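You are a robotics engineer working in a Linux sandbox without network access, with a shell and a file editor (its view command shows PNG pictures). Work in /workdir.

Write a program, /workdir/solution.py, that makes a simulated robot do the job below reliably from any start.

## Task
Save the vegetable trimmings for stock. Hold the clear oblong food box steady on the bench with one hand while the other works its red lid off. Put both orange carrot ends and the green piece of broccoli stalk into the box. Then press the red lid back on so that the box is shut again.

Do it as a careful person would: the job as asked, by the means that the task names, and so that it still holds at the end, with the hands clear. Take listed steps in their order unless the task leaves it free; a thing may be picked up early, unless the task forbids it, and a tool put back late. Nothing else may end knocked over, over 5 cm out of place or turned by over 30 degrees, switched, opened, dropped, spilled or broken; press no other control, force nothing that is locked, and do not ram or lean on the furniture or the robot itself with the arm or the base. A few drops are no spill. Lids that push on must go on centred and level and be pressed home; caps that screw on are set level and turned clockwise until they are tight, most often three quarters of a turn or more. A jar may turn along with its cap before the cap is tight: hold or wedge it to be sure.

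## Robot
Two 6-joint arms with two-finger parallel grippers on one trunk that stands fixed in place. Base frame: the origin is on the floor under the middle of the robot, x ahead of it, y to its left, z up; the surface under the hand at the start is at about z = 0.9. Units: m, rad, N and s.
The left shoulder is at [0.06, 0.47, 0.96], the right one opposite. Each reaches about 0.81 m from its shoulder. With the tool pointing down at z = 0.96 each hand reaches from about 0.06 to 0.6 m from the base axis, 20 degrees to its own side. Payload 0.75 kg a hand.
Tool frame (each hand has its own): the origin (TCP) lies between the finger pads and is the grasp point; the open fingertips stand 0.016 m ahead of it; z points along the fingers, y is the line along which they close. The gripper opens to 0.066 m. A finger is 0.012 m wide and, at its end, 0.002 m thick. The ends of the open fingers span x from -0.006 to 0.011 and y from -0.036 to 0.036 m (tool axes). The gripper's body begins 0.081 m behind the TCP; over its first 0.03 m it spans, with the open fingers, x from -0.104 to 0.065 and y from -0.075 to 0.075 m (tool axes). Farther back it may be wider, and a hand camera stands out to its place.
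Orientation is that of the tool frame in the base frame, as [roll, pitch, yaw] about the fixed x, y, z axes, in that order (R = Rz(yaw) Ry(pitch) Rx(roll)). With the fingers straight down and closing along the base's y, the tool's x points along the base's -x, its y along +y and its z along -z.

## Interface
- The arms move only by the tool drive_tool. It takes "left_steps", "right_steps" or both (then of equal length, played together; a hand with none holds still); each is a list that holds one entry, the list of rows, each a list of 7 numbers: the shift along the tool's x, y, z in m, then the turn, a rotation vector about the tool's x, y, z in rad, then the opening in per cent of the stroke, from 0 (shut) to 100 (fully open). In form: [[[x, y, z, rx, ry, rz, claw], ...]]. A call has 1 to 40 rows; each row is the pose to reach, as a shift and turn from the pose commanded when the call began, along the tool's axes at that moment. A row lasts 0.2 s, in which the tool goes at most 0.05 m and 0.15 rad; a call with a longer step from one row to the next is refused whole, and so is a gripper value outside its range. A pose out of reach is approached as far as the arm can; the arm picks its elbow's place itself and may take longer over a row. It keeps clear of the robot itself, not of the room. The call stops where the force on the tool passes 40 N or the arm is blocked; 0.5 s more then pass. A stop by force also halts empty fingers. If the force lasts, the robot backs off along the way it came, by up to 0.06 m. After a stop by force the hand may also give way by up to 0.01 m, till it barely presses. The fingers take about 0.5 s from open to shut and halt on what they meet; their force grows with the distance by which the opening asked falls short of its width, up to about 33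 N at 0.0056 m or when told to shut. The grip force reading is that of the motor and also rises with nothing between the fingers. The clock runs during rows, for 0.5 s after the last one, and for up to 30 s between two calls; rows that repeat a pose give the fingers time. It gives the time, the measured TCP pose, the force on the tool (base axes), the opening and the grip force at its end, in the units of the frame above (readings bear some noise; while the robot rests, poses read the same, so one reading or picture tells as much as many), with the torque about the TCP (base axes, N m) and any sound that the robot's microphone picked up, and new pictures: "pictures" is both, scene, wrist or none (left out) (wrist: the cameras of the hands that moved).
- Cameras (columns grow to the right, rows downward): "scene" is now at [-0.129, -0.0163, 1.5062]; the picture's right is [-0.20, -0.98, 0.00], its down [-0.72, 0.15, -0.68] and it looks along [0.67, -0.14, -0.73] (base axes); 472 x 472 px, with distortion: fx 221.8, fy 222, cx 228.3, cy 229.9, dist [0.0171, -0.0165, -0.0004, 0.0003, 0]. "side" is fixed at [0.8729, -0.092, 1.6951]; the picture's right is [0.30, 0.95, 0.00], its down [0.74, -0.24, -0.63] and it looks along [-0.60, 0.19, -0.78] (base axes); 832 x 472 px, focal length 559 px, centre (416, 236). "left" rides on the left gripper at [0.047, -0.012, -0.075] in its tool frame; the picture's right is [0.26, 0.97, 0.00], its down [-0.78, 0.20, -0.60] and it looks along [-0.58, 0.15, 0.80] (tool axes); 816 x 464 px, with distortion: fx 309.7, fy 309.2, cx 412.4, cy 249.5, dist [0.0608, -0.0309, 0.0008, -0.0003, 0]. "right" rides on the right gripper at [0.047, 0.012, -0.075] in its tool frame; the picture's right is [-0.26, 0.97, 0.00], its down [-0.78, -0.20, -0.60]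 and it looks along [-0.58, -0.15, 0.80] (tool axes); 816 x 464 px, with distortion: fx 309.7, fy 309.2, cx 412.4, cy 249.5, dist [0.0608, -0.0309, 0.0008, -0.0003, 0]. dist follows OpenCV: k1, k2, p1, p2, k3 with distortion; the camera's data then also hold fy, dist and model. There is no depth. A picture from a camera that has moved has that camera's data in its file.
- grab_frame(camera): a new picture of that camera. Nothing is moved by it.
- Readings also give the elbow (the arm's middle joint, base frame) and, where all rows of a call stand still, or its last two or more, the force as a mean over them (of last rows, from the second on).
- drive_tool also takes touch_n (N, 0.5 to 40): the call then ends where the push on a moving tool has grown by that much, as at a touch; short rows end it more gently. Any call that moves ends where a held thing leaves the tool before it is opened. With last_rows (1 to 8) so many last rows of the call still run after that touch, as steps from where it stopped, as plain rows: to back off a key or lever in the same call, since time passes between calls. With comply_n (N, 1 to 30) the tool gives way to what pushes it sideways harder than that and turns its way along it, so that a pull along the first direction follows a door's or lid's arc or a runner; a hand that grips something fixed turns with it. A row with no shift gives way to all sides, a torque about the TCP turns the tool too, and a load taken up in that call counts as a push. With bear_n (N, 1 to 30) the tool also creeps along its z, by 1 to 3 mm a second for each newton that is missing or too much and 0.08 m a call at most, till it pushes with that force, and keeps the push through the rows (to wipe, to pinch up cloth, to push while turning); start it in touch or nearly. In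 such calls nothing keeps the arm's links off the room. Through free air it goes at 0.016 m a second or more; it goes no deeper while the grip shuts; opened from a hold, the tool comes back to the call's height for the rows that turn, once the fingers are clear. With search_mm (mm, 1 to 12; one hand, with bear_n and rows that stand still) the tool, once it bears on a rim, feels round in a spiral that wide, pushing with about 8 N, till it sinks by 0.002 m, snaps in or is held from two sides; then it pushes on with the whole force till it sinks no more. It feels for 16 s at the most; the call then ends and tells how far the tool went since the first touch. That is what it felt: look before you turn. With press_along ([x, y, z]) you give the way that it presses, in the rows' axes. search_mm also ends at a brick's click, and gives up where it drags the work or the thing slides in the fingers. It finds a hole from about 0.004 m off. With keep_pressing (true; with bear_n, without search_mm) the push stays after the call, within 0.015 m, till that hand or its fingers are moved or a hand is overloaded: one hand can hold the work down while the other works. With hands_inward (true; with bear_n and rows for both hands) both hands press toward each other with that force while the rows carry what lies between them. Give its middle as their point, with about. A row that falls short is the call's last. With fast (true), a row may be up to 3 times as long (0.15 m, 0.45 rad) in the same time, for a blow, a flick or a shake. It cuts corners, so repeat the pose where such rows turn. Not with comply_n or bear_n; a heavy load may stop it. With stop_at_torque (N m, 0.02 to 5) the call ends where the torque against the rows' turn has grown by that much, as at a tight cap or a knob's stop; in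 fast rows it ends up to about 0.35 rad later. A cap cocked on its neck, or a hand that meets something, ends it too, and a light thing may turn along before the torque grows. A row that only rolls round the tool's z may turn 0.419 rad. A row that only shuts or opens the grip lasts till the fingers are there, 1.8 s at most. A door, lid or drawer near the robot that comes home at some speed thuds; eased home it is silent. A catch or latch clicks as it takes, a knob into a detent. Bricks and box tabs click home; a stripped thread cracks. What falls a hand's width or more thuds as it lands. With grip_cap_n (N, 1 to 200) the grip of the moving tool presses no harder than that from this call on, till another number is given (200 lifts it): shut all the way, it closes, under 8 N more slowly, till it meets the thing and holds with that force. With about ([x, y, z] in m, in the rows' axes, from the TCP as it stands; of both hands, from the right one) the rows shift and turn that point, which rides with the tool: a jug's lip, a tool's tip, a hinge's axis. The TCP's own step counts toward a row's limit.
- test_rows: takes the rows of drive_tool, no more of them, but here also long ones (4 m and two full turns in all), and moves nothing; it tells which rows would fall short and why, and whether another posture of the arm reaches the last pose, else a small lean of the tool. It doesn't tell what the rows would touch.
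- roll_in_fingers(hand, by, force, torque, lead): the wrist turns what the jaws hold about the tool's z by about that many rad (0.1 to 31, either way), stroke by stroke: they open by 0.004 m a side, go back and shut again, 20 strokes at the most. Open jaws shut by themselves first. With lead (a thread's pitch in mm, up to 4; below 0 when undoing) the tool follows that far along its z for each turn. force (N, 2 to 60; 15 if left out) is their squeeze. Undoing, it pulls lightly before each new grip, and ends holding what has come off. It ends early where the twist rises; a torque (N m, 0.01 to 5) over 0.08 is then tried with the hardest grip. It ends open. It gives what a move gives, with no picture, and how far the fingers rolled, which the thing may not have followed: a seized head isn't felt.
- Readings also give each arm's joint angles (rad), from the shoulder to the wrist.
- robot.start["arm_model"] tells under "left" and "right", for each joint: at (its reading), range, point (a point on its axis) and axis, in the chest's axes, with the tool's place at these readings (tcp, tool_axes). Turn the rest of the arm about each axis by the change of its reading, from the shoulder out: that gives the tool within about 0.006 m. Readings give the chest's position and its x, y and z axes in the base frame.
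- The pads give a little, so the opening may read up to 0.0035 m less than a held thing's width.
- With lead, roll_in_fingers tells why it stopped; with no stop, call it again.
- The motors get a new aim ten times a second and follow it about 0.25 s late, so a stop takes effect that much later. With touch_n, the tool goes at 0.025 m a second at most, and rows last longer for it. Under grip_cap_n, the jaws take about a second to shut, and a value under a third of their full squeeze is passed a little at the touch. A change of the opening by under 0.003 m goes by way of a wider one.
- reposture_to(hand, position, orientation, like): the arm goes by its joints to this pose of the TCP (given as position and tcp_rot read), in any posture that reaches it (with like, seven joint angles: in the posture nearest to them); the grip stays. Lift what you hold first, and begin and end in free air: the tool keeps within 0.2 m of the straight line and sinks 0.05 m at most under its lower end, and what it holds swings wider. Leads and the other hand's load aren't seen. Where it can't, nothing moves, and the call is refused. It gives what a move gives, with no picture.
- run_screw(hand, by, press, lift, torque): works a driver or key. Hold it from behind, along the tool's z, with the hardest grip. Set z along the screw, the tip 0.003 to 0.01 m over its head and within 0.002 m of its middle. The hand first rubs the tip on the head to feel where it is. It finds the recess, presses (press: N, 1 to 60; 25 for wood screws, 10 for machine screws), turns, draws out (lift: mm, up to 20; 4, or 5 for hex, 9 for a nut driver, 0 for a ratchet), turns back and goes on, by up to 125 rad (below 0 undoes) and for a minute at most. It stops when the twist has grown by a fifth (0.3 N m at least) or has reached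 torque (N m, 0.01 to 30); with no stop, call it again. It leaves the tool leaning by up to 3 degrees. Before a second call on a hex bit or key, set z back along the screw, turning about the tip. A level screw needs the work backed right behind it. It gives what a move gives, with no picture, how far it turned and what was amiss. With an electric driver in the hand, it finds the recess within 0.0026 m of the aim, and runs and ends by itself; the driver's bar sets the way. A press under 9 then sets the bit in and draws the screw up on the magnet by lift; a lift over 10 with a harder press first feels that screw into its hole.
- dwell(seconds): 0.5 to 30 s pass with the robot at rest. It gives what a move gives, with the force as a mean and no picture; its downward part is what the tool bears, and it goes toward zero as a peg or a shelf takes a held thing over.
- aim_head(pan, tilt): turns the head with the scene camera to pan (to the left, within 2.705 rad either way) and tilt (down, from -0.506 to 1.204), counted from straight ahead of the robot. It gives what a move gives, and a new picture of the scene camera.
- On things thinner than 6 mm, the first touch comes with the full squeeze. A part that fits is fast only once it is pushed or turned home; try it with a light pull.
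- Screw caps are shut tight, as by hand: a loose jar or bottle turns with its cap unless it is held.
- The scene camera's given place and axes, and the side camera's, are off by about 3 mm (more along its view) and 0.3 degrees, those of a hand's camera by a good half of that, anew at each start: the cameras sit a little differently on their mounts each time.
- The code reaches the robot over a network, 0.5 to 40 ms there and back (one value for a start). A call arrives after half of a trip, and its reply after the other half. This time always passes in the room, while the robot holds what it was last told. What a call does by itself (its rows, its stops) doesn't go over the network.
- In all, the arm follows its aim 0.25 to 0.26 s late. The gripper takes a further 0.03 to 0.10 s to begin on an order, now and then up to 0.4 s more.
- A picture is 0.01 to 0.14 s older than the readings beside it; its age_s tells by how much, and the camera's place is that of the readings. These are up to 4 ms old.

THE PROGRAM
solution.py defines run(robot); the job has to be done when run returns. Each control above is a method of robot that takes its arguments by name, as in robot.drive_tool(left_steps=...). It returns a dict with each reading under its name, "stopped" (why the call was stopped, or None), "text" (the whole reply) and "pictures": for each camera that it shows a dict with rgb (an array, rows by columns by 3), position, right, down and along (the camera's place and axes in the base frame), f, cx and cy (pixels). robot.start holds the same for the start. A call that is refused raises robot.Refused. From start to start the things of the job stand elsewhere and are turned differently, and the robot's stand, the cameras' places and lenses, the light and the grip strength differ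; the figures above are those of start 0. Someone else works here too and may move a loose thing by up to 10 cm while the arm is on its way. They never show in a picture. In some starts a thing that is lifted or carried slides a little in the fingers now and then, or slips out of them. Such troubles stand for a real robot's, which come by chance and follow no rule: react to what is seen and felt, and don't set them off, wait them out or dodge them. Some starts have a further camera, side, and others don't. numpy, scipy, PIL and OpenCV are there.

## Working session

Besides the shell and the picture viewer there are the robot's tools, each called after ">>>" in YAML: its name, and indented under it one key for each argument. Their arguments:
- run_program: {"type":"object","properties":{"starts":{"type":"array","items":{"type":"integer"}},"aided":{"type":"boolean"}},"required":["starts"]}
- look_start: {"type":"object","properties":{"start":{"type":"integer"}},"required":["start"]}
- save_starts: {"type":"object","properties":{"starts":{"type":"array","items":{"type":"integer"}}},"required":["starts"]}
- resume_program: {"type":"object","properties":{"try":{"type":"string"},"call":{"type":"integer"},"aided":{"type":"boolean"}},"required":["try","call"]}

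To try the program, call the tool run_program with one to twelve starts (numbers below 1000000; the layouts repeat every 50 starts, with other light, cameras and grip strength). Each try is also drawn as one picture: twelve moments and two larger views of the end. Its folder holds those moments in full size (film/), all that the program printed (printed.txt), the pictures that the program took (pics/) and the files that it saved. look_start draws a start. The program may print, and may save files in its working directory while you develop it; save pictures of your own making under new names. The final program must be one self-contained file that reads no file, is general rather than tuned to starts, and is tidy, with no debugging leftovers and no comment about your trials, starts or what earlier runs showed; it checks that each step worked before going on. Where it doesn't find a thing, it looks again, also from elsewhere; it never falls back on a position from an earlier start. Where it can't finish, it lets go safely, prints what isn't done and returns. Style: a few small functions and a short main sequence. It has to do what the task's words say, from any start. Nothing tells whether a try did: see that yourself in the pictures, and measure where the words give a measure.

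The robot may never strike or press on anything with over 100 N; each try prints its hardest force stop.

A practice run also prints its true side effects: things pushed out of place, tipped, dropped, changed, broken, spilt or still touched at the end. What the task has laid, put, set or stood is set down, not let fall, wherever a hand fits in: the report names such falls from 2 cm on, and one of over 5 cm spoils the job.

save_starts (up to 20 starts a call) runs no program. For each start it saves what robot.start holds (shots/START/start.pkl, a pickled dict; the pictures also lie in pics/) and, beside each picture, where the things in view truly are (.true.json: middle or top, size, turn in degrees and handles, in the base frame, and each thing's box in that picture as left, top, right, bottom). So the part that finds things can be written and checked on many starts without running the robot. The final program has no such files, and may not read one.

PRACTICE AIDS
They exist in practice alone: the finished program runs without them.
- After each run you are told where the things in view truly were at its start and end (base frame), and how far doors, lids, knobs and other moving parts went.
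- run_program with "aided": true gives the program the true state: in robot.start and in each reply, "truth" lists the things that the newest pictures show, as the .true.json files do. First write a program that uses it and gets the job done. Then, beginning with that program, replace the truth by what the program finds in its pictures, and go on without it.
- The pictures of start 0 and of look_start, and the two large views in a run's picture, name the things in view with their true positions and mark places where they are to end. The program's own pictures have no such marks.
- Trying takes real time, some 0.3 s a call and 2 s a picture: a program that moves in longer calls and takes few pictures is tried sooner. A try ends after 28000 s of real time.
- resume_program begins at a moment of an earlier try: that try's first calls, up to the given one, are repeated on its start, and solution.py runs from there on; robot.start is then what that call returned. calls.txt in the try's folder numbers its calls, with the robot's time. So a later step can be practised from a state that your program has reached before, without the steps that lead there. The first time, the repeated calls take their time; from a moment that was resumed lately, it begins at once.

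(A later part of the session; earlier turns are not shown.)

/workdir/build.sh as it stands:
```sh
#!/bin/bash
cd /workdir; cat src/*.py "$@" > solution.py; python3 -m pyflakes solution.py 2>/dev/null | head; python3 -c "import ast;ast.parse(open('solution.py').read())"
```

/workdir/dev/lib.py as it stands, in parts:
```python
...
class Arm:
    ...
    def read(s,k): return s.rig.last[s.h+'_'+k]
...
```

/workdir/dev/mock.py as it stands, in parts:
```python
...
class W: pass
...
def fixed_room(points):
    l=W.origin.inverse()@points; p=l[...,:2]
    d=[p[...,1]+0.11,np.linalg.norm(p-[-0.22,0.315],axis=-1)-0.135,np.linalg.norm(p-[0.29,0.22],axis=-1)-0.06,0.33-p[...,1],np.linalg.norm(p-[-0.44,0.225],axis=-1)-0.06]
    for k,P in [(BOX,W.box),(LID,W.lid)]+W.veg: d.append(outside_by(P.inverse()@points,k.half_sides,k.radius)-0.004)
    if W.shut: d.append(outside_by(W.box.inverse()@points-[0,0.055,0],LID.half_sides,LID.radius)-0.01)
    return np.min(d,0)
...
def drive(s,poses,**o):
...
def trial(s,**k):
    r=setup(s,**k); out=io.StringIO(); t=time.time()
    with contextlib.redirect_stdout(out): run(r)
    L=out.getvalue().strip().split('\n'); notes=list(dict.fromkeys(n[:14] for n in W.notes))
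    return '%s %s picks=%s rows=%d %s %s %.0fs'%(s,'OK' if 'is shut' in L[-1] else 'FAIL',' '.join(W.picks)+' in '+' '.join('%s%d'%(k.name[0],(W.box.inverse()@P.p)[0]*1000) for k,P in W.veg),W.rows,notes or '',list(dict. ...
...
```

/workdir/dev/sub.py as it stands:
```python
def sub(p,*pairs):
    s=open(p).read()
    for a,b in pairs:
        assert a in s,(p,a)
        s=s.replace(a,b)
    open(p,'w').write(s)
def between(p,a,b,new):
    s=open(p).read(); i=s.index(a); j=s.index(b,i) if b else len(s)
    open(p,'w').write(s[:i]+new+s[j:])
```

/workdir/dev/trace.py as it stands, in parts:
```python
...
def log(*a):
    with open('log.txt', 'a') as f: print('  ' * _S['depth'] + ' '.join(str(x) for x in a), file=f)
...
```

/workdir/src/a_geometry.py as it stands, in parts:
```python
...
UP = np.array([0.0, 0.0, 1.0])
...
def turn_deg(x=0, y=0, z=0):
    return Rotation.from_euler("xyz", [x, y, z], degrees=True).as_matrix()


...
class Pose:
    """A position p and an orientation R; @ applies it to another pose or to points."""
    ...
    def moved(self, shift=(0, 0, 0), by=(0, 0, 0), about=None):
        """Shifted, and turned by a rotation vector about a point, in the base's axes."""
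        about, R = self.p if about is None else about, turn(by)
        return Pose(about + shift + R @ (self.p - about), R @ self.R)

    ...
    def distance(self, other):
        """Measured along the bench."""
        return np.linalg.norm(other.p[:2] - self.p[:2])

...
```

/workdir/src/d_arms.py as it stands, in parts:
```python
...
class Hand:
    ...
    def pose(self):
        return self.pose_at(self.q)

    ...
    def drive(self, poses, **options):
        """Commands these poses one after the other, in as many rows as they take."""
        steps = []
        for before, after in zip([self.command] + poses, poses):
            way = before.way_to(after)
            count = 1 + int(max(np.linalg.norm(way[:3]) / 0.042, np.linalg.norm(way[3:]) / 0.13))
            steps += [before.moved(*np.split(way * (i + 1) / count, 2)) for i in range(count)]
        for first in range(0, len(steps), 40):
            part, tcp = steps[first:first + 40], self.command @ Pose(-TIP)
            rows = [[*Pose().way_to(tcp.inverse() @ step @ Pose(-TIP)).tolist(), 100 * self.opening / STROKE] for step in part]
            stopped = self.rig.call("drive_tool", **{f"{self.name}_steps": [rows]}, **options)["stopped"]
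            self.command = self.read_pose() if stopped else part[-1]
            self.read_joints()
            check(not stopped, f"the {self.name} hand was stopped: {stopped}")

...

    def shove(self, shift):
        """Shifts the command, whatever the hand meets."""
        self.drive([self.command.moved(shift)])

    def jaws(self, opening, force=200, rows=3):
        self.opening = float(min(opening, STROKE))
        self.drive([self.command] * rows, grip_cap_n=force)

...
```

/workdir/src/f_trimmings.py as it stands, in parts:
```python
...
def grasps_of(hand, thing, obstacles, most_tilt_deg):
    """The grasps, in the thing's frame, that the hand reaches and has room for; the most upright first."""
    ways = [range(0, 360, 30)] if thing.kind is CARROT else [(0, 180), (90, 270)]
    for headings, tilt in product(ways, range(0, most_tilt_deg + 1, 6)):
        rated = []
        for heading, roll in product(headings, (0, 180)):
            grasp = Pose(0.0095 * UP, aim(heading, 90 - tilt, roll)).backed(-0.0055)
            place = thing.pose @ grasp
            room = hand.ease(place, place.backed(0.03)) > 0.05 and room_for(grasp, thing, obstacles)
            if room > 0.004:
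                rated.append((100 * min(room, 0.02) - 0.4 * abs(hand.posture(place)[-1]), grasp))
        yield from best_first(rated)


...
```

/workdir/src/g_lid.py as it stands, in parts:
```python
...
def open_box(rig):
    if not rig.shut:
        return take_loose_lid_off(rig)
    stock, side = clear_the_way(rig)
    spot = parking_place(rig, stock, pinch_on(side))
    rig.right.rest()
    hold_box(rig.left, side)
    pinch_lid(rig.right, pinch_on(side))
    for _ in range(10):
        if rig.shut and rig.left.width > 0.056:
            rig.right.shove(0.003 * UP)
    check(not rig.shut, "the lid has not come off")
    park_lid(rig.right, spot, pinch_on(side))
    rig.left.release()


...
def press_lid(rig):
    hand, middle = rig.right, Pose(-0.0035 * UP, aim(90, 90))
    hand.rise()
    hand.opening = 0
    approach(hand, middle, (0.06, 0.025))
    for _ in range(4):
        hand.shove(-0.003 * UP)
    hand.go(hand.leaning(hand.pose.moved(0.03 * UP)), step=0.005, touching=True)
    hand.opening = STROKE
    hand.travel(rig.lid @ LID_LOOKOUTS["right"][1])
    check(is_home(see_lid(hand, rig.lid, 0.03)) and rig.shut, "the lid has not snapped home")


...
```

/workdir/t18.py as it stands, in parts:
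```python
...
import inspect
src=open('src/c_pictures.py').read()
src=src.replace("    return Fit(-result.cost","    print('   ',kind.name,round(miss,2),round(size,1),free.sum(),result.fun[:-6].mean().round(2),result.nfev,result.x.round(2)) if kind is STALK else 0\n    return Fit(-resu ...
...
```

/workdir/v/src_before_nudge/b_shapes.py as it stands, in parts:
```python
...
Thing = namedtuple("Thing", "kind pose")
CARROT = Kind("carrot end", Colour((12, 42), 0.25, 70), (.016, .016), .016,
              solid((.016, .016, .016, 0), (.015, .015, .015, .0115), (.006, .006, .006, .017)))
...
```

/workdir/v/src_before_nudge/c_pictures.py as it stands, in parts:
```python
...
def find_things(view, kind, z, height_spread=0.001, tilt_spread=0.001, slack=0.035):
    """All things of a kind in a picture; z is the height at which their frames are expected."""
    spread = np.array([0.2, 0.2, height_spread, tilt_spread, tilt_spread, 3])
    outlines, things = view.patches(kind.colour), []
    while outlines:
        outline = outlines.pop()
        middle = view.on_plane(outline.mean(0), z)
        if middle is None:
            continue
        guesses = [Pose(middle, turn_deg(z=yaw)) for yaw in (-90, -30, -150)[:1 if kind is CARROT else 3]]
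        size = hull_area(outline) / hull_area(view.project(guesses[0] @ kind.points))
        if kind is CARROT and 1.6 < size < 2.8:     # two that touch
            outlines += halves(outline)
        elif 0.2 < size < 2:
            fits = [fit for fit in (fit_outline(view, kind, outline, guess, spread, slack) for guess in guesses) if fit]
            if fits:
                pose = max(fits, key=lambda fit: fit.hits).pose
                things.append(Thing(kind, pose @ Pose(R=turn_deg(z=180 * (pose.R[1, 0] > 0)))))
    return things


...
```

```bash
cd /workdir && awk '/> hold_box/{f=1} /> fill_box/{f=0} f' runs/040_start3/log.txt | grep -vE "look|trimmings_in" | sed -E 's/\| (car|bro) \[[^]]*\] y-?[0-9]+ t[0-9]+ //g; s/ q \[.*\]//' | cut -c1-190 | head -70; echo; awk '/> hold_box/{f=1} /> fill_box/{f=0} f' runs/035_start11/log.txt | grep -vE "look|trimmings_in" | sed -E 's/\| (car|bro) \[[^]]*\] y-?[0-9]+ t[0-9]+ //g; s/ q \[.*\]//' | cut -c1-190 | head -40
```

```text
  > hold_box left, -1
    [45] go left [ 355.   18. 1005.] off [-8.5 -3.3 -5.7] [ 1.5  0.1 -0.9] w 0.0661
    = fit_lid [ 312.  -128.8  968.6] y-89.6 t0.3 
    [48] go left [333. -34. 937.] off [ 1.1 -0.2 -0.6] [ 0.  -0.3  0.4] w 0.0661
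    = fit_lid [ 312.1 -128.4  968.8] y-89.4 t0.5 
    [50] go left [327. -49. 925.] off [-0.2 -1.1  0.3] [-0.1  0.2 -0. ] w 0.0661
    = fit_lid [ 312.  -127.7  968.9] y-89.7 t0.5 
    [52] go left [322. -59. 917.] off [-0.2  0.2 -2.1] [0.1 0.2 0.2] w 0.0661
    = fit_lid [ 312.1 -127.5  969. ] y-89.6 t0.6 
    [54] go left [317. -70. 908.] off [0.7 0.8 1.1] [-0.1 -0.1 -0.4] w 0.0661
    [55] jaws left 0.0515, 3 {'rows': 8} -> 0.0628 4.2
    [56] jaws left 0.0515, 14 {'rows': 8} -> 0.0623 11.5
  > pinch_lid right, [-39.3  43.5  -4.7] y-180.0 t25.0
       [58] TRUE foo [ 307 -132  930] y-89 t0 | lid [ 307 -132  959] y-89 t0
    = fit_lid [ 308.8 -132.7  969.3] y-88.4 t0.3 
    [59] go right [ 352. -109. 1001.] off [0.2 0.  0.5] [ 0.2  0.1 -0.2] w 0.0304
    = fit_lid [ 308.3 -132.6  969.4] y-88.5 t0.5 
    [61] go right [ 351. -100.  981.] off [-0.2  0.4  0.1] [ 0.   0.3 -0. ] w 0.0304
    = fit_lid [ 308.3 -132.7  969.1] y-88.4 t0.6 
    [63] go right [351. -92. 965.] off [ 0.9 -0.8  4.6] [ 0.2 -0.3  0.4] w 0.0308
    [64] jaws right 0 {'force': 5, 'rows': 8} -> 0.0151 3.0
    [65] jaws right 0 {} -> 0.0106 32.6
  [66] shove [351.5 -91.4 969.5] y92.4 t25.3 [-2.8, -2.8, 4.5] 0.0614
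  [67] shove [350.9 -92.3 969.5] y92.2 t25.0 [-7.5, -6.9, -0.8] 0.061
  [68] shove [349.9 -93.3 969.8] y92.1 t24.5 [-9.5, -9.3, -3.8] 0.0605
  [69] shove [349.4 -94.2 969.9] y92.2 t24.2 [-10.4, -10.1, -5.8] 0.0596
     [70] **  ['heard: pop']
  [70] shove [349.5 -94.5 971.6] y92.3 t23.9 [-7.7, -8.1, -4.4] 0.0578
  > park_lid right, [ 328.7 -354.2  927. ] y-89.5 t0.0, [-39.3  43.5  -4.7] y-180.0 t25.0
    [71] go right [350. -95. 978.] off [0.4 1.  1.5] [-0.  -0.1  0.6] w 0.0106
       [72] ** stopped in row 1 (left hand): the held thing left the tool; the commanded pose is now the measured one []
    !! TROUBLE the right hand was stopped: stopped in row 1 (left hand): the held thing left the tool; the commanded pose is now the measured one
> let_go 
  [73] go right [352. -91. 970.] off [ 0.5 -1.5  5.5] [ 0.2 -0.7  0.3] w 0.0106
  [74] jaws right 0.0196 {} -> 0.0196 0.0
  [75] go right [ 351. -114. 1020.] off [ 0.9 -1.   2.6] [ 0.  -0.5  0.1] w 0.0196
  [77] jaws left 0.0607 {} -> 0.0607 0.1
  [78] go left [335. -33. 936.] off [1.1 1.6 7.2] [-0.4 -0.4 -0.2] w 0.0607
  [79] go left [ 337.  -32. 1005.] off [-1.6  2.6  9.1] [-0.3 -0.6 -0.6] w 0.0607
> open_box 
  > take_loose_lid_off 
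       [81] TRUE foo [ 308 -138  930] y-85 t0 | lid [ 309 -138  965] y-86 t6
    = spot_lid [ 318.2 -140.3  965. ] y-87.1 t0.0 
    = fit_lid [ 311.9 -139.3  974.2] y-85.3 t7.3 
    = parking_place [ 328.7 -369.2  927. ] y-89.5 t0.0 
    > pinch_lid right, [-39.  -44.5  -6. ] y-173.1 t28.9, 0.05
      = fit_lid [ 312.8 -138.4  974.9] y-85.3 t7.4 
      [88] go right [ 261. -122. 1011.] off [-1.4  1.  -1.3] [-0.1  0.3 -0.1] w 0.0299
      = fit_lid [ 312.7 -138.9  975. ] y-85.4 t6.8 
      [90] go right [ 263. -112.  991.] off [ 0.8 -0.6 -0.1] [-0.2  0.1 -0.1] w 0.0299
      = fit_lid [ 312.6 -139.1  975.1] y-85.3 t6.2 
      [92] go right [ 265. -104.  975.] off [ 0.2 -0.8  0.6] [-0.1 -0.2 -0.2] w 0.0299
      [93] jaws right 0 {'force': 5, 'rows': 8} -> 0.011 11.5
      [94] jaws right 0 {} -> 0.0104 28.0
    > park_lid right, [ 328.7 -369.2  927. ] y-89.5 t0.0, [-39.  -44.5  -6. ] y-173.1 t28.9
      [95] go right [ 263. -105.  978.] off [1.1 0.1 2.9] [ 0.3 -0.1 -0.4] w 0.0106
      [96] go right [ 265. -104.  995.] off [0.2 0.5 2.1] [ 0.2 -0.2  0.3] w 0.0108
      [97] go right [ 265. -104. 1017.] off [-0.2  0.3  1.1] [ 0.3 -0.1  0.2] w 0.0108
         [98] TRUE foo [ 308 -138  930] y-86 t0 | lid [ 309 -137 1010] y-86 t4
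      = fit_lid [ 310.6 -138.4 1020. ] y-85.7 t4.6 
      = grip_on_lid [-38.  -43.3   1.3] y-177.7 t26.7 
         [101] TRUE foo [ 308 -138  930] y-86 t0 | lid [ 326 -366  937] y-90 t0
      = fit_lid [ 329.3 -367.   946.2] y-89.4 t0.5 
      = grip_on_lid [-38.1 -43.3   1.2] y-178.0 t26.6 
      [102] go right [ 285. -331.  927.] off [-0.2 -0.4  2.1] [-0.2 -0.1  0. ] w 0.0108
      [103] jaws right 0.0198 {} -> 0.0198 0.0
      [104] go right [ 282. -355.  973.] off [-0.5 -2.2  2.3] [-0.1 -0.2 -0.1] w 0.0198

  > hold_box left, 1
    [26] go left [ 317.  -65. 1005.] off [  0.    4.3 -17.4] [ 1.8  0.5 -0. ] w 0.0661
    = fit_lid [ 361.5 -210.8  969.5] y-90.1 t0.2 
    [29] go left [ 340. -117.  937.] off [-0.7 -1.  -0.1] [-0.1  0.1  0.1] w 0.0661
    = fit_lid [ 361.3 -210.4  970.3] y-89.8 t0.4 
    [31] go left [ 346. -131.  926.] off [ 0.5  0.5 -2.2] [ 0.4 -0.1 -0.1] w 0.0661
    = fit_lid [ 361.3 -210.6  970.3] y-89.9 t0.4 
    [33] go left [ 351. -143.  918.] off [-0.5  0.3 -0.1] [-0.2  0.2  0.1] w 0.0661
    = fit_lid [ 361.7 -210.2  970.5] y-89.7 t0.3 
    [35] go left [ 356. -154.  909.] off [-0.5 -0.8 -0. ] [0.  0.1 0.1] w 0.0661
    [36] jaws left 0.0515, 3 {'rows': 8} -> 0.0637 5.2
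    [37] jaws left 0.0515, 14 {'rows': 8} -> 0.0633 12.3
  > pinch_lid right, [-39.3 -43.5  -4.7] y-180.0 t25.0
       [39] TRUE foo [ 362 -218  930] y-91 t0 | lid [ 362 -218  959] y-91 t0
    = fit_lid [ 362.2 -214.7  968.2] y-91.3 t0.1 
    [40] go right [ 319. -191. 1000.] off [0.3 3.  2.2] [-0.3 -0.3 -0.2] w 0.0301
    = fit_lid [ 362.1 -215.5  968.5] y-91.5 t0.2 
    [42] go right [ 319. -183.  980.] off [0.2 0.7 0.9] [0.4 0.  0. ] w 0.0301
    = fit_lid [ 362.3 -215.6  969. ] y-91.4 t0.4 
    [44] go right [ 320. -175.  964.] off [ 0.2 -0.6  3.2] [ 0.4 -0.3 -0.3] w 0.0297
    [45] jaws right 0 {'force': 5, 'rows': 8} -> 0.0147 3.3
    [46] jaws right 0 {} -> 0.0109 32.3
  [47] shove [ 320.2 -175.2  967.4] y88.6 t25.3 [-5.0, -4.8, 1.1] 0.0623
  [48] shove [ 319.1 -175.8  967.7] y88.4 t24.9 [-4.7, -4.4, -0.9] 0.0623
  [49] shove [ 317.8 -176.7  967.6] y88.3 t24.6 [-8.6, -8.0, -3.3] 0.0619
  [50] shove [ 316.4 -177.7  967.8] y88.5 t24.1 [-8.0, -6.4, -8.0] 0.0619
     [51] **  ['heard: pop']
  [51] shove [ 316.7 -178.3  969.1] y88.6 t23.8 [-8.0, -6.4, -2.1] 0.0616
  > park_lid right, [ 374.2 -452.6  927. ] y-90.3 t0.0, [-39.3 -43.5  -4.7] y-180.0 t25.0
    [52] go right [ 317. -178.  975.] off [-0.5 -1.5 -3.7] [-0.3  0.  -0.2] w 0.0109
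       [53] ** stopped in row 4 (left hand): the held thing left the tool; the commanded pose is now the measured one []
    !! TROUBLE the right hand was stopped: stopped in row 4 (left hand): the held thing left the tool; the commanded pose is now the measured one
> let_go 
  [54] go right [ 321. -175.  967.] off [ 0.3 -2.6  2.5] [ 0.1 -0.3 -0.8] w 0.0109
  [55] jaws right 0.0199 {} -> 0.0199 0.3
  [56] go right [ 319. -197. 1013.] off [-1.7 -1.6 -2.8] [-0.2  0.  -0.3] w 0.0199
  [58] jaws left 0.0608 {} -> 0.0609 0.0
  [59] go left [ 336. -120.  937.] off [-1.9 -2.5 -0.3] [-0.1  0.  -0.2] w 0.0609
> open_box 
  > take_loose_lid_off 
```

```bash
cd /workdir && grep -E "take_stock|move_aside|TROUBLE|> pick|set_down|put_in_box|plan_drop" runs/040_start12/log.txt | cut -c1-250; grep -n -B12 -A3 "TROUBLE" runs/040_start25/log.txt | cut -c1-230
```

```text
    > take_stock 
    = take_stock in[] out[car [ 581.1 -179.3  900. ] y-86.0 t0.0, bro [417.    8.5 899.9] y-10.3 t0.0, car [500.6 100.8 900. ] y-86.3 t0.0] 
    > move_aside , in[] out[car [ 581.1 -179.3  900. ] y-86.0 t0.0, bro [417.    8.5 899.9] y-10.3 t0.0, car [500.6 100.8 900. ] y-86.3 t0.0], bro [417.    8.5 899.9] y-10.3 t0.0, 
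      > pick right, bro [417.    8.5 899.9] y-10.3 t0.0, [0.  1.7 4.3] y-90.0 t18.0
      > set_down right, [ 447.3 -289.8  906.2] y-100.3 t18.0
    > take_stock 
    = take_stock in[] out[car [ 581.1 -179.4  900. ] y-86.0 t0.0, bro [ 447.8 -294.1  900. ] y-11.4 t0.0, car [500.7 100.6 900. ] y-66.4 t0.0] 
  > take_stock 
  = take_stock in[] out[car [ 580.7 -180.3  900. ] y-70.2 t0.0, bro [ 447.1 -293.8  900. ] y-13.6 t0.0, car [500.7 100.6 900. ] y-66.4 t0.0] 
  > put_in_box , in[] out[car [ 580.7 -180.3  900. ] y-70.2 t0.0, bro [ 447.1 -293.8  900. ] y-13.6 t0.0, car [500.7 100.6 900. ] y-66.4 t0.0], car [ 580.7 -180.3  900. ] y-70.2 t0.0, [0.  1.7 4.3] y-90.0 t18.0
    > pick right, car [ 580.7 -180.3  900. ] y-70.2 t0.0, [0.  1.7 4.3] y-90.0 t18.0
    = plan_drop [ 457.6 -111.5  916.3] y179.5 t12.0 
  > take_stock 
  = take_stock in[car [ 455.5 -109.2  900. ] y-90.7 t0.0] out[bro [ 448.4 -294.6  900. ] y-8.6 t0.0, car [500.7 100.6 900. ] y-66.4 t0.0] 
  > put_in_box , in[car [ 455.5 -109.2  900. ] y-90.7 t0.0] out[bro [ 448.4 -294.6  900. ] y-8.6 t0.0, car [500.7 100.6 900. ] y-66.4 t0.0], bro [ 448.4 -294.6  900. ] y-8.6 t0.0, [-0.  0.  4.] y180.0 t0.0
    > pick right, bro [ 448.4 -294.6  900. ] y-8.6 t0.0, [-0.  0.  4.] y180.0 t0.0
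    = plan_drop [ 457.5 -181.7  912.6] y179.6 t12.0 
  > take_stock 
  = take_stock in[bro [ 460.1 -181.3  899.3] y-179.6 t0.0, car [ 455.  -109.7  900.8] y-90.4 t0.0] out[car [500.7 100.6 900. ] y-66.4 t0.0] 
  > move_aside , in[bro [ 460.1 -181.3  899.3] y-179.6 t0.0, car [ 455.  -109.7  900.8] y-90.4 t0.0] out[car [500.7 100.6 900. ] y-66.4 t0.0], car [500.7 100.6 900. ] y-66.4 t0.0
    > pick left, car [500.7 100.6 900. ] y-66.4 t0.0, [1.1 0.  4.1] y0.0 t12.0
    > set_down left, [456.1  39.6 906.1] y-66.4 t12.0
  > take_stock 
  = take_stock in[bro [ 459.7 -180.7  899.8] y-179.8 t0.0, car [ 454.7 -109.4  900.7] y-91.3 t0.0] out[car [458.9  39.  900. ] y-89.2 t0.0] 
  > move_aside , in[bro [ 459.7 -180.7  899.8] y-179.8 t0.0, car [ 454.7 -109.4  900.7] y-91.3 t0.0] out[car [458.9  39.  900. ] y-89.2 t0.0], car [458.9  39.  900. ] y-89.2 t0.0
    !! TROUBLE no trimming can be laid aside
  > take_stock 
  = take_stock in[bro [ 460.2 -181.9  900. ] y-179.6 t0.0, car [ 455.1 -110.4  901.5] y-89.9 t0.0] out[car [458.9  39.  900. ] y-109.8 t0.0] 
  > put_in_box , in[bro [ 460.2 -181.9  900. ] y-179.6 t0.0, car [ 455.1 -110.4  901.5] y-89.9 t0.0] out[car [458.9  39.  900. ] y-109.8 t0.0], car [458.9  39.  900. ] y-109.8 t0.0, [-2.4  1.4  4.7] y-30.0 t30.0
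    > pick right, car [458.9  39.  900. ] y-109.8 t0.0, [-2.4  1.4  4.7] y-30.0 t30.0
    = plan_drop [ 456.  -148.1  917.7] y179.7 t0.0 
  > take_stock 
  = take_stock in[car [ 449.6 -146.1  900.1] y-91.6 t0.0, car [ 455.4 -106.6  900. ] y-91.5 t0.0, bro [ 460.3 -185.6  899. ] y-2.7 t0.0] out[] 
141-    [110] look right
142-    = fit_box [ 298.4 -142.3  899.4] y-89.8 t0.2 
143-    = trimmings_in car [ 299.7 -105.2  900.1] y-85.1 t0.0, car [454.1 -47.5 900. ] y-94.3 t0.0 
144-    = trimmings_in car [ 306.2 -108.7  899.9] y-55.0 t0.0, car [450.7 -49.9 900. ] y-81.0 t0.0, bro [301.   98.9 899.9] y-52.8 t0.0 
145-  = take_stock in[car [ 299.7 -105.2  900.1] y-85.1 t0.0] out[car [450.7 -49.9 900. ] y-81.0 t0.0, bro [301.   98.9 899.9] y-52.8 t0.0] 
146-  > put_in_box , in[car [ 299.7 -105.2  900.1] y-85.1 t0.0] out[car [450.7 -49.9 900. ] y-81.0 t0.0, bro [301.   98.9 899.9] y-52.8 t0.0], car [450.7 -49.9 900. ] y-81.0 t0.0, [-1.   0.6  4.1] y150.0 t12.0
147-    > pick right, car [450.7 -49.9 900. ] y-81.0 t0.0, [-1.   0.6  4.1] y150.0 t12.0
148-      [113] look right
149-      = see_trimming car [449.8 -50.6 900.1] y-81.0 t0.0 
150-      [114] go right [448. -55. 934.] off [1.6 0.6 1.4] [ 0.5 -0.5 -0.2] q [0.97 0.   1.31 2.77] w 0.0496
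151-         [115] TRUE foo [ 306 -143  930] y-90 t0 | car [ 303 -107  912] y-86 t0 | bro [305  99 909] y-56 t0 | car [413  34 908] y-141 t0 | lid [ 326 -377  918] y-90 t0
152-      [115] look right
153:      !! TROUBLE the carrot end is not where it was
154-> let_go 
155-  [116] jaws right 0.0586 {} -> 0.0588 0.0
156-  [117] go right [446. -65. 983.] off [-0.9 -0.5 -1.2] [-0.3  0.5  0.2] q [0.98 0.01 1.35 2.76] w 0.0588
```

```bash
cd /workdir && cat > t33.py <<'EOF'
import re,sys,glob,numpy as np
for run in sorted(sum((glob.glob(a) for a in sys.argv[1:]),[])):
    L=open(run+'/log.txt').read().split('\n')
    idx=[i for i,l in enumerate(L) if '> hold_box' in l]
    for i in idx:
        side=L[i].split()[-1]; j=next((k for k in range(i,len(L)) if '> fill_box' in L[k] or '> let_go' in L[k]),len(L)); S=L[i:j]
        T=[(k,re.search(r'foo \[([^]]*)\] y(-?\d+) t(\d+)',l)) for k,l in enumerate(L[:j+12]) if 'TRUE' in l and 'foo' in l]
        b0=[m for k,m in T if k<=i][-1]; bs=[m for k,m in T if k>i]
        P=lambda m:np.array(m.group(1).split(),float)
        jw=[l.split('->')[1].split() for l in S if 'jaws left 0.0515' in l]
        sh=[re.search(r'shove \[([^]]*)\].*\[([^]]*)\] ([\d.]+)',l) for l in S if 'shove' in l]
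        if not sh: print(run,'no shove'); continue
        print(run[5:].ljust(12),side.rjust(2),P(b0)[:2],'w',[j[0][3:] for j in jw],jw[-1][1],[s.group(3)[3:] for s in sh],'drift',(P(sh[-1])-P(sh[0])).round(1),'box',[(tuple((P(m)-P(b0)).astype(int).tolist()),int(m.group(2))+90) for m in (bs[:1]+bs[-1:])],'SLIP' if any('held thing' in l for l in S) else '')
EOF
python3 t33.py 'runs/035*' 'runs/040*' | sed "s/'//g"
```

```text
035_start1   -1 [ 310. -200.] w [637, 634] 11.4 [623, 623, 623, 623, 623, 623, 623] drift [-3.8 -2.   4.7] box [((-2, -3, 0), 2), ((-4, -5, 0), 1)] 
035_start11   1 [ 360. -215.] w [637, 633] 12.3 [623, 623, 619, 619, 616] drift [-3.5 -3.1  1.7] box [((2, -3, 0), -1), ((3, -13, 0), -5)] SLIP
035_start12   1 [ 460. -143.] w [641, 634] 12.3 [631, 631, 631, 631, 631, 631] drift [-3.5 -2.   2.6] box [((3, -3, 0), -1), ((0, -6, 0), -2)] 
035_start13   1 [ 310. -256.] w [634, 631] 11.6 [627, 627, 627, 625, 624] drift [-4.1 -2.4  1.9] box [((3, -2, 0), -1), ((2, -4, 0), -1)] 
035_start15   1 [ 410. -176.] w [627, 623] 12.3 [619, 619, 619, 619, 619] drift [-2.8 -1.8  2.9] box [((4, -3, 0), -2), ((2, -6, 0), -2)] 
035_start21  -1 [ 310. -129.] w [637, 634] 12.5 [627, 627, 627, 627, 627, 627] drift [-2.5 -1.5  3. ] box [((-2, -3, 0), 1), ((-3, -5, 0), 1)] 
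035_start25  -1 [ 310. -138.] w [633, 625] 12.3 [625, 625, 625, 625, 622] drift [-3.  -2.7  2.7] box [((-2, -3, 0), 1), ((3, 94, 0), 1)] 
035_start5   -1 [ 310. -183.] w [618, 612] 11.7 [603, 603, 603, 603, 603] drift [-3.8 -0.9  2.3] box [((-3, -2, 0), 1), ((-6, -4, 0), 1)] 
035_start6    1 [ 360. -187.] w [629, 622] 12.9 [619, 619, 615, 615, 615] drift [-3.6 -2.2  2.2] box [((2, -3, 0), -1), ((2, -6, 0), -1)] 
035_start7   -1 [ 360. -174.] w [638, 635] 12.7 [621, 621, 621, 618, 615, 612] drift [-3.1 -2.6  3.7] box [((-2, -2, 0), 1), ((-5, -4, 0), 1)] 
035_start8   -1 [ 360. -150.] w [629, 626] 11.1 [621, 621, 621, 621, 621, 621] drift [-3.2 -1.6  3.2] box [((-2, -3, 0), 2), ((-5, -5, 0), 1)] 
035_start9   -1 [ 310. -191.] w [63, 625] 11.8 [616, 616, 616, 616, 616] drift [-3.4 -1.5  2.7] box [((-3, -3, 0), 2), ((-4, -5, 0), 1)] 
040_start12   1 [ 460. -143.] w [641, 636] 12.2 [634, 631, 631, 631, 631, 631] drift [-2.5 -2.4  3.6] box [((0, -4, 0), -2), ((-2, -7, 0), -1)] 
040_start14  -1 [310. -84.] w [636, 628] 13.3 [624, 624, 624, 624, 624, 624] drift [-2.6 -1.7  3.4] box [((-2, -3, 0), 1), ((-3, -5, 0), 1)] 
040_start15   1 [ 410. -176.] w [631, 623] 12.5 [623, 623, 623, 623, 619] drift [-2.9 -1.9  2.5] box [((4, -3, 0), -2), ((2, -5, 0), -2)] 
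040_start16  -1 [310. -90.] w [626, 622] 11.2 [617, 617, 617, 617, 614, 612, 612] drift [-3.7 -2.6  5. ] box [((-2, -2, 0), 1), ((-3, -5, 0), 1)] 
040_start20  -1 [ 310. -117.] w [64, 635] 11.7 [629, 629, 63, 63, 63, 629] drift [-3.5 -2.2  2.8] box [((-2, -3, 0), 1), ((-4, -5, 0), 1)] 
040_start25  -1 [ 310. -138.] w [636, 633] 12.4 [629, 629, 629, 629, 625, 622, 622] drift [-3.8 -2.9  5.3] box [((-2, -2, 0), 1), ((-4, -5, 0), 0)] 
040_start29  -1 [ 360. -139.] w [649, 642] 11.5 [636, 636, 636, 636, 636, 636] drift [-2.9 -1.8  2.8] box [((-2, -3, 0), 1), ((-4, -5, 0), 1)] 
040_start3   -1 [ 310. -129.] w [628, 623] 11.5 [614, 61, 605, 596, 578] drift [-2.  -3.1  2.1] box [((-3, -3, 0), 1), ((-2, -9, 0), 5)] SLIP
040_start31  -1 [ 360. -154.] w [644, 636] 12.7 [632, 632, 632, 632, 632, 632] drift [-2.8 -1.8  3.5] box [((-2, -3, 0), 1), ((-3, -4, 0), 1)] 
040_start33  -1 [ 360. -137.] w [644, 64] 12.2 [636, 636, 636, 636, 634, 632, 632] drift [-4.2 -3.2  4.3] box [((-2, -2, 0), 1), ((-3, -4, 0), 0)] 
040_start5   -1 [ 310. -183.] w [63, 624] 11.2 [624, 624, 624, 624, 624, 621] drift [-3.  -1.8  2.4] box [((-2, -4, 0), 2), ((-4, -5, 0), 1)] 
040_start6    1 [ 360. -187.] w [632, 629] 12.7 [626, 626, 626, 626, 622] drift [-3.5 -2.   2.2] box [((4, -3, 0), -1), ((3, -5, 0), -1)] 
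```

```bash
cd /workdir && cat > /tmp/ed.py <<'EOF'
exec(open('/workdir/dev/sub.py').read())
d='src/d_arms.py'
between(d,'    def shove(','    def jaws(','''    def shove(self, up):
        """Pulls up or presses down harder. The elbow gives way to that, so the command also moves out or in."""
        outward = (self.command.p - self.shoulder.p) * [1, 1, 0] / self.shoulder.distance(self.command)
        self.drive([self.command.moved(up * (UP + 0.4 * outward))])

''')
sub(d,('''f"the {self.name} hand was stopped: {stopped}"''','''f"a move was {stopped}"'''))
g='src/g_lid.py'
sub(g,("rig.right.shove(0.003 * UP)","rig.right.shove(0.003)"),
('''    for _ in range(4):
        hand.shove(-0.003 * UP)
''','''    for count in range(9):
        if count < 3 or not rig.shut:
            hand.shove(-0.003)
'''))
sub('src/f_trimmings.py',("[range(0, 360, 30)]","[range(0, 360, 15)]"))
sub('src/c_pictures.py',('''                things.append(Thing(kind, pose @ Pose(R=turn_deg(z=180 * (pose.R[1, 0] > 0)))))
''','''                swing = -pose.yaw_deg if kind is CARROT else 180 * (pose.yaw_deg > 0)
                things.append(Thing(kind, pose @ Pose(R=turn_deg(z=swing))))
'''))
EOF
python3 /tmp/ed.py && ./build.sh && cat > t34.py <<'EOF'
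exec(open('/workdir/dev/mock.py').read())
from multiprocessing import Pool
def job(seed):
    r=np.random.default_rng(seed); s=seed%35
    def veg(V):
        i=r.integers(3)
        for _ in range(200):
            a=r.uniform(0,6.283); P=V[i][1].moved(r.uniform(0.05,0.1)*np.array([np.cos(a),np.sin(a),0]))
            W.held={}; W.shut=True; keep=W.veg; W.veg=[v for j,v in enumerate(V) if j!=i]
            ok=fixed_room(P@V[i][0].points).min()>0.012; W.veg=keep
            if ok: V[i][1]=P; break
        W.note='%s->%s'%(V[i][0].name[0],(V[i][1].p[:2]).round(3))
    o=trial(s,veg=veg); return o+' '+W.note+' box %s'%W.origin.p[:2]
with Pool(2) as p:
    for l in p.imap(job,range(int(sys.argv[1]),int(sys.argv[2]))): print(l,flush=True)
EOF
OMP_NUM_THREADS=1 timeout 570 python3 t34.py 0 105 > /tmp/m.txt; wc -l /tmp/m.txt; grep -vE "OK .*rows=[0-9]+ +[0-9]+s " /tmp/m.txt; awk '{for(i=1;i<=NF;i++) if($i ~ /^[0-9]+s$/) print $i+0}' /tmp/m.txt | sort -n | tail -5
```

```text
105 /tmp/m.txt
12 FAIL picks= in c40 c-240 b-140 rows=341  ['open_box: no trimming can be laid aside'] 155s b->[ 0.484 -0.003] box [ 0.46  -0.143]
17
17
20
41
155
```

```bash
cd /workdir && python3 - <<'EOF'
exec(open('/workdir/dev/sub.py').read())
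sub('src/f_trimmings.py',("[(0, 180), (90, 270)]","[(0, 180), (90, 270), (20, 160, 200, 340)]"))
EOF
OMP_NUM_THREADS=1 timeout 570 python3 t34.py 12 13; ./build.sh dev/trace.py
```

```text
12 OK picks=rb18 rc18 rb18 lc24 rc30 in c-36 c0 b36 rows=1190   42s c->[0.553 0.077] box [ 0.46  -0.143]
```

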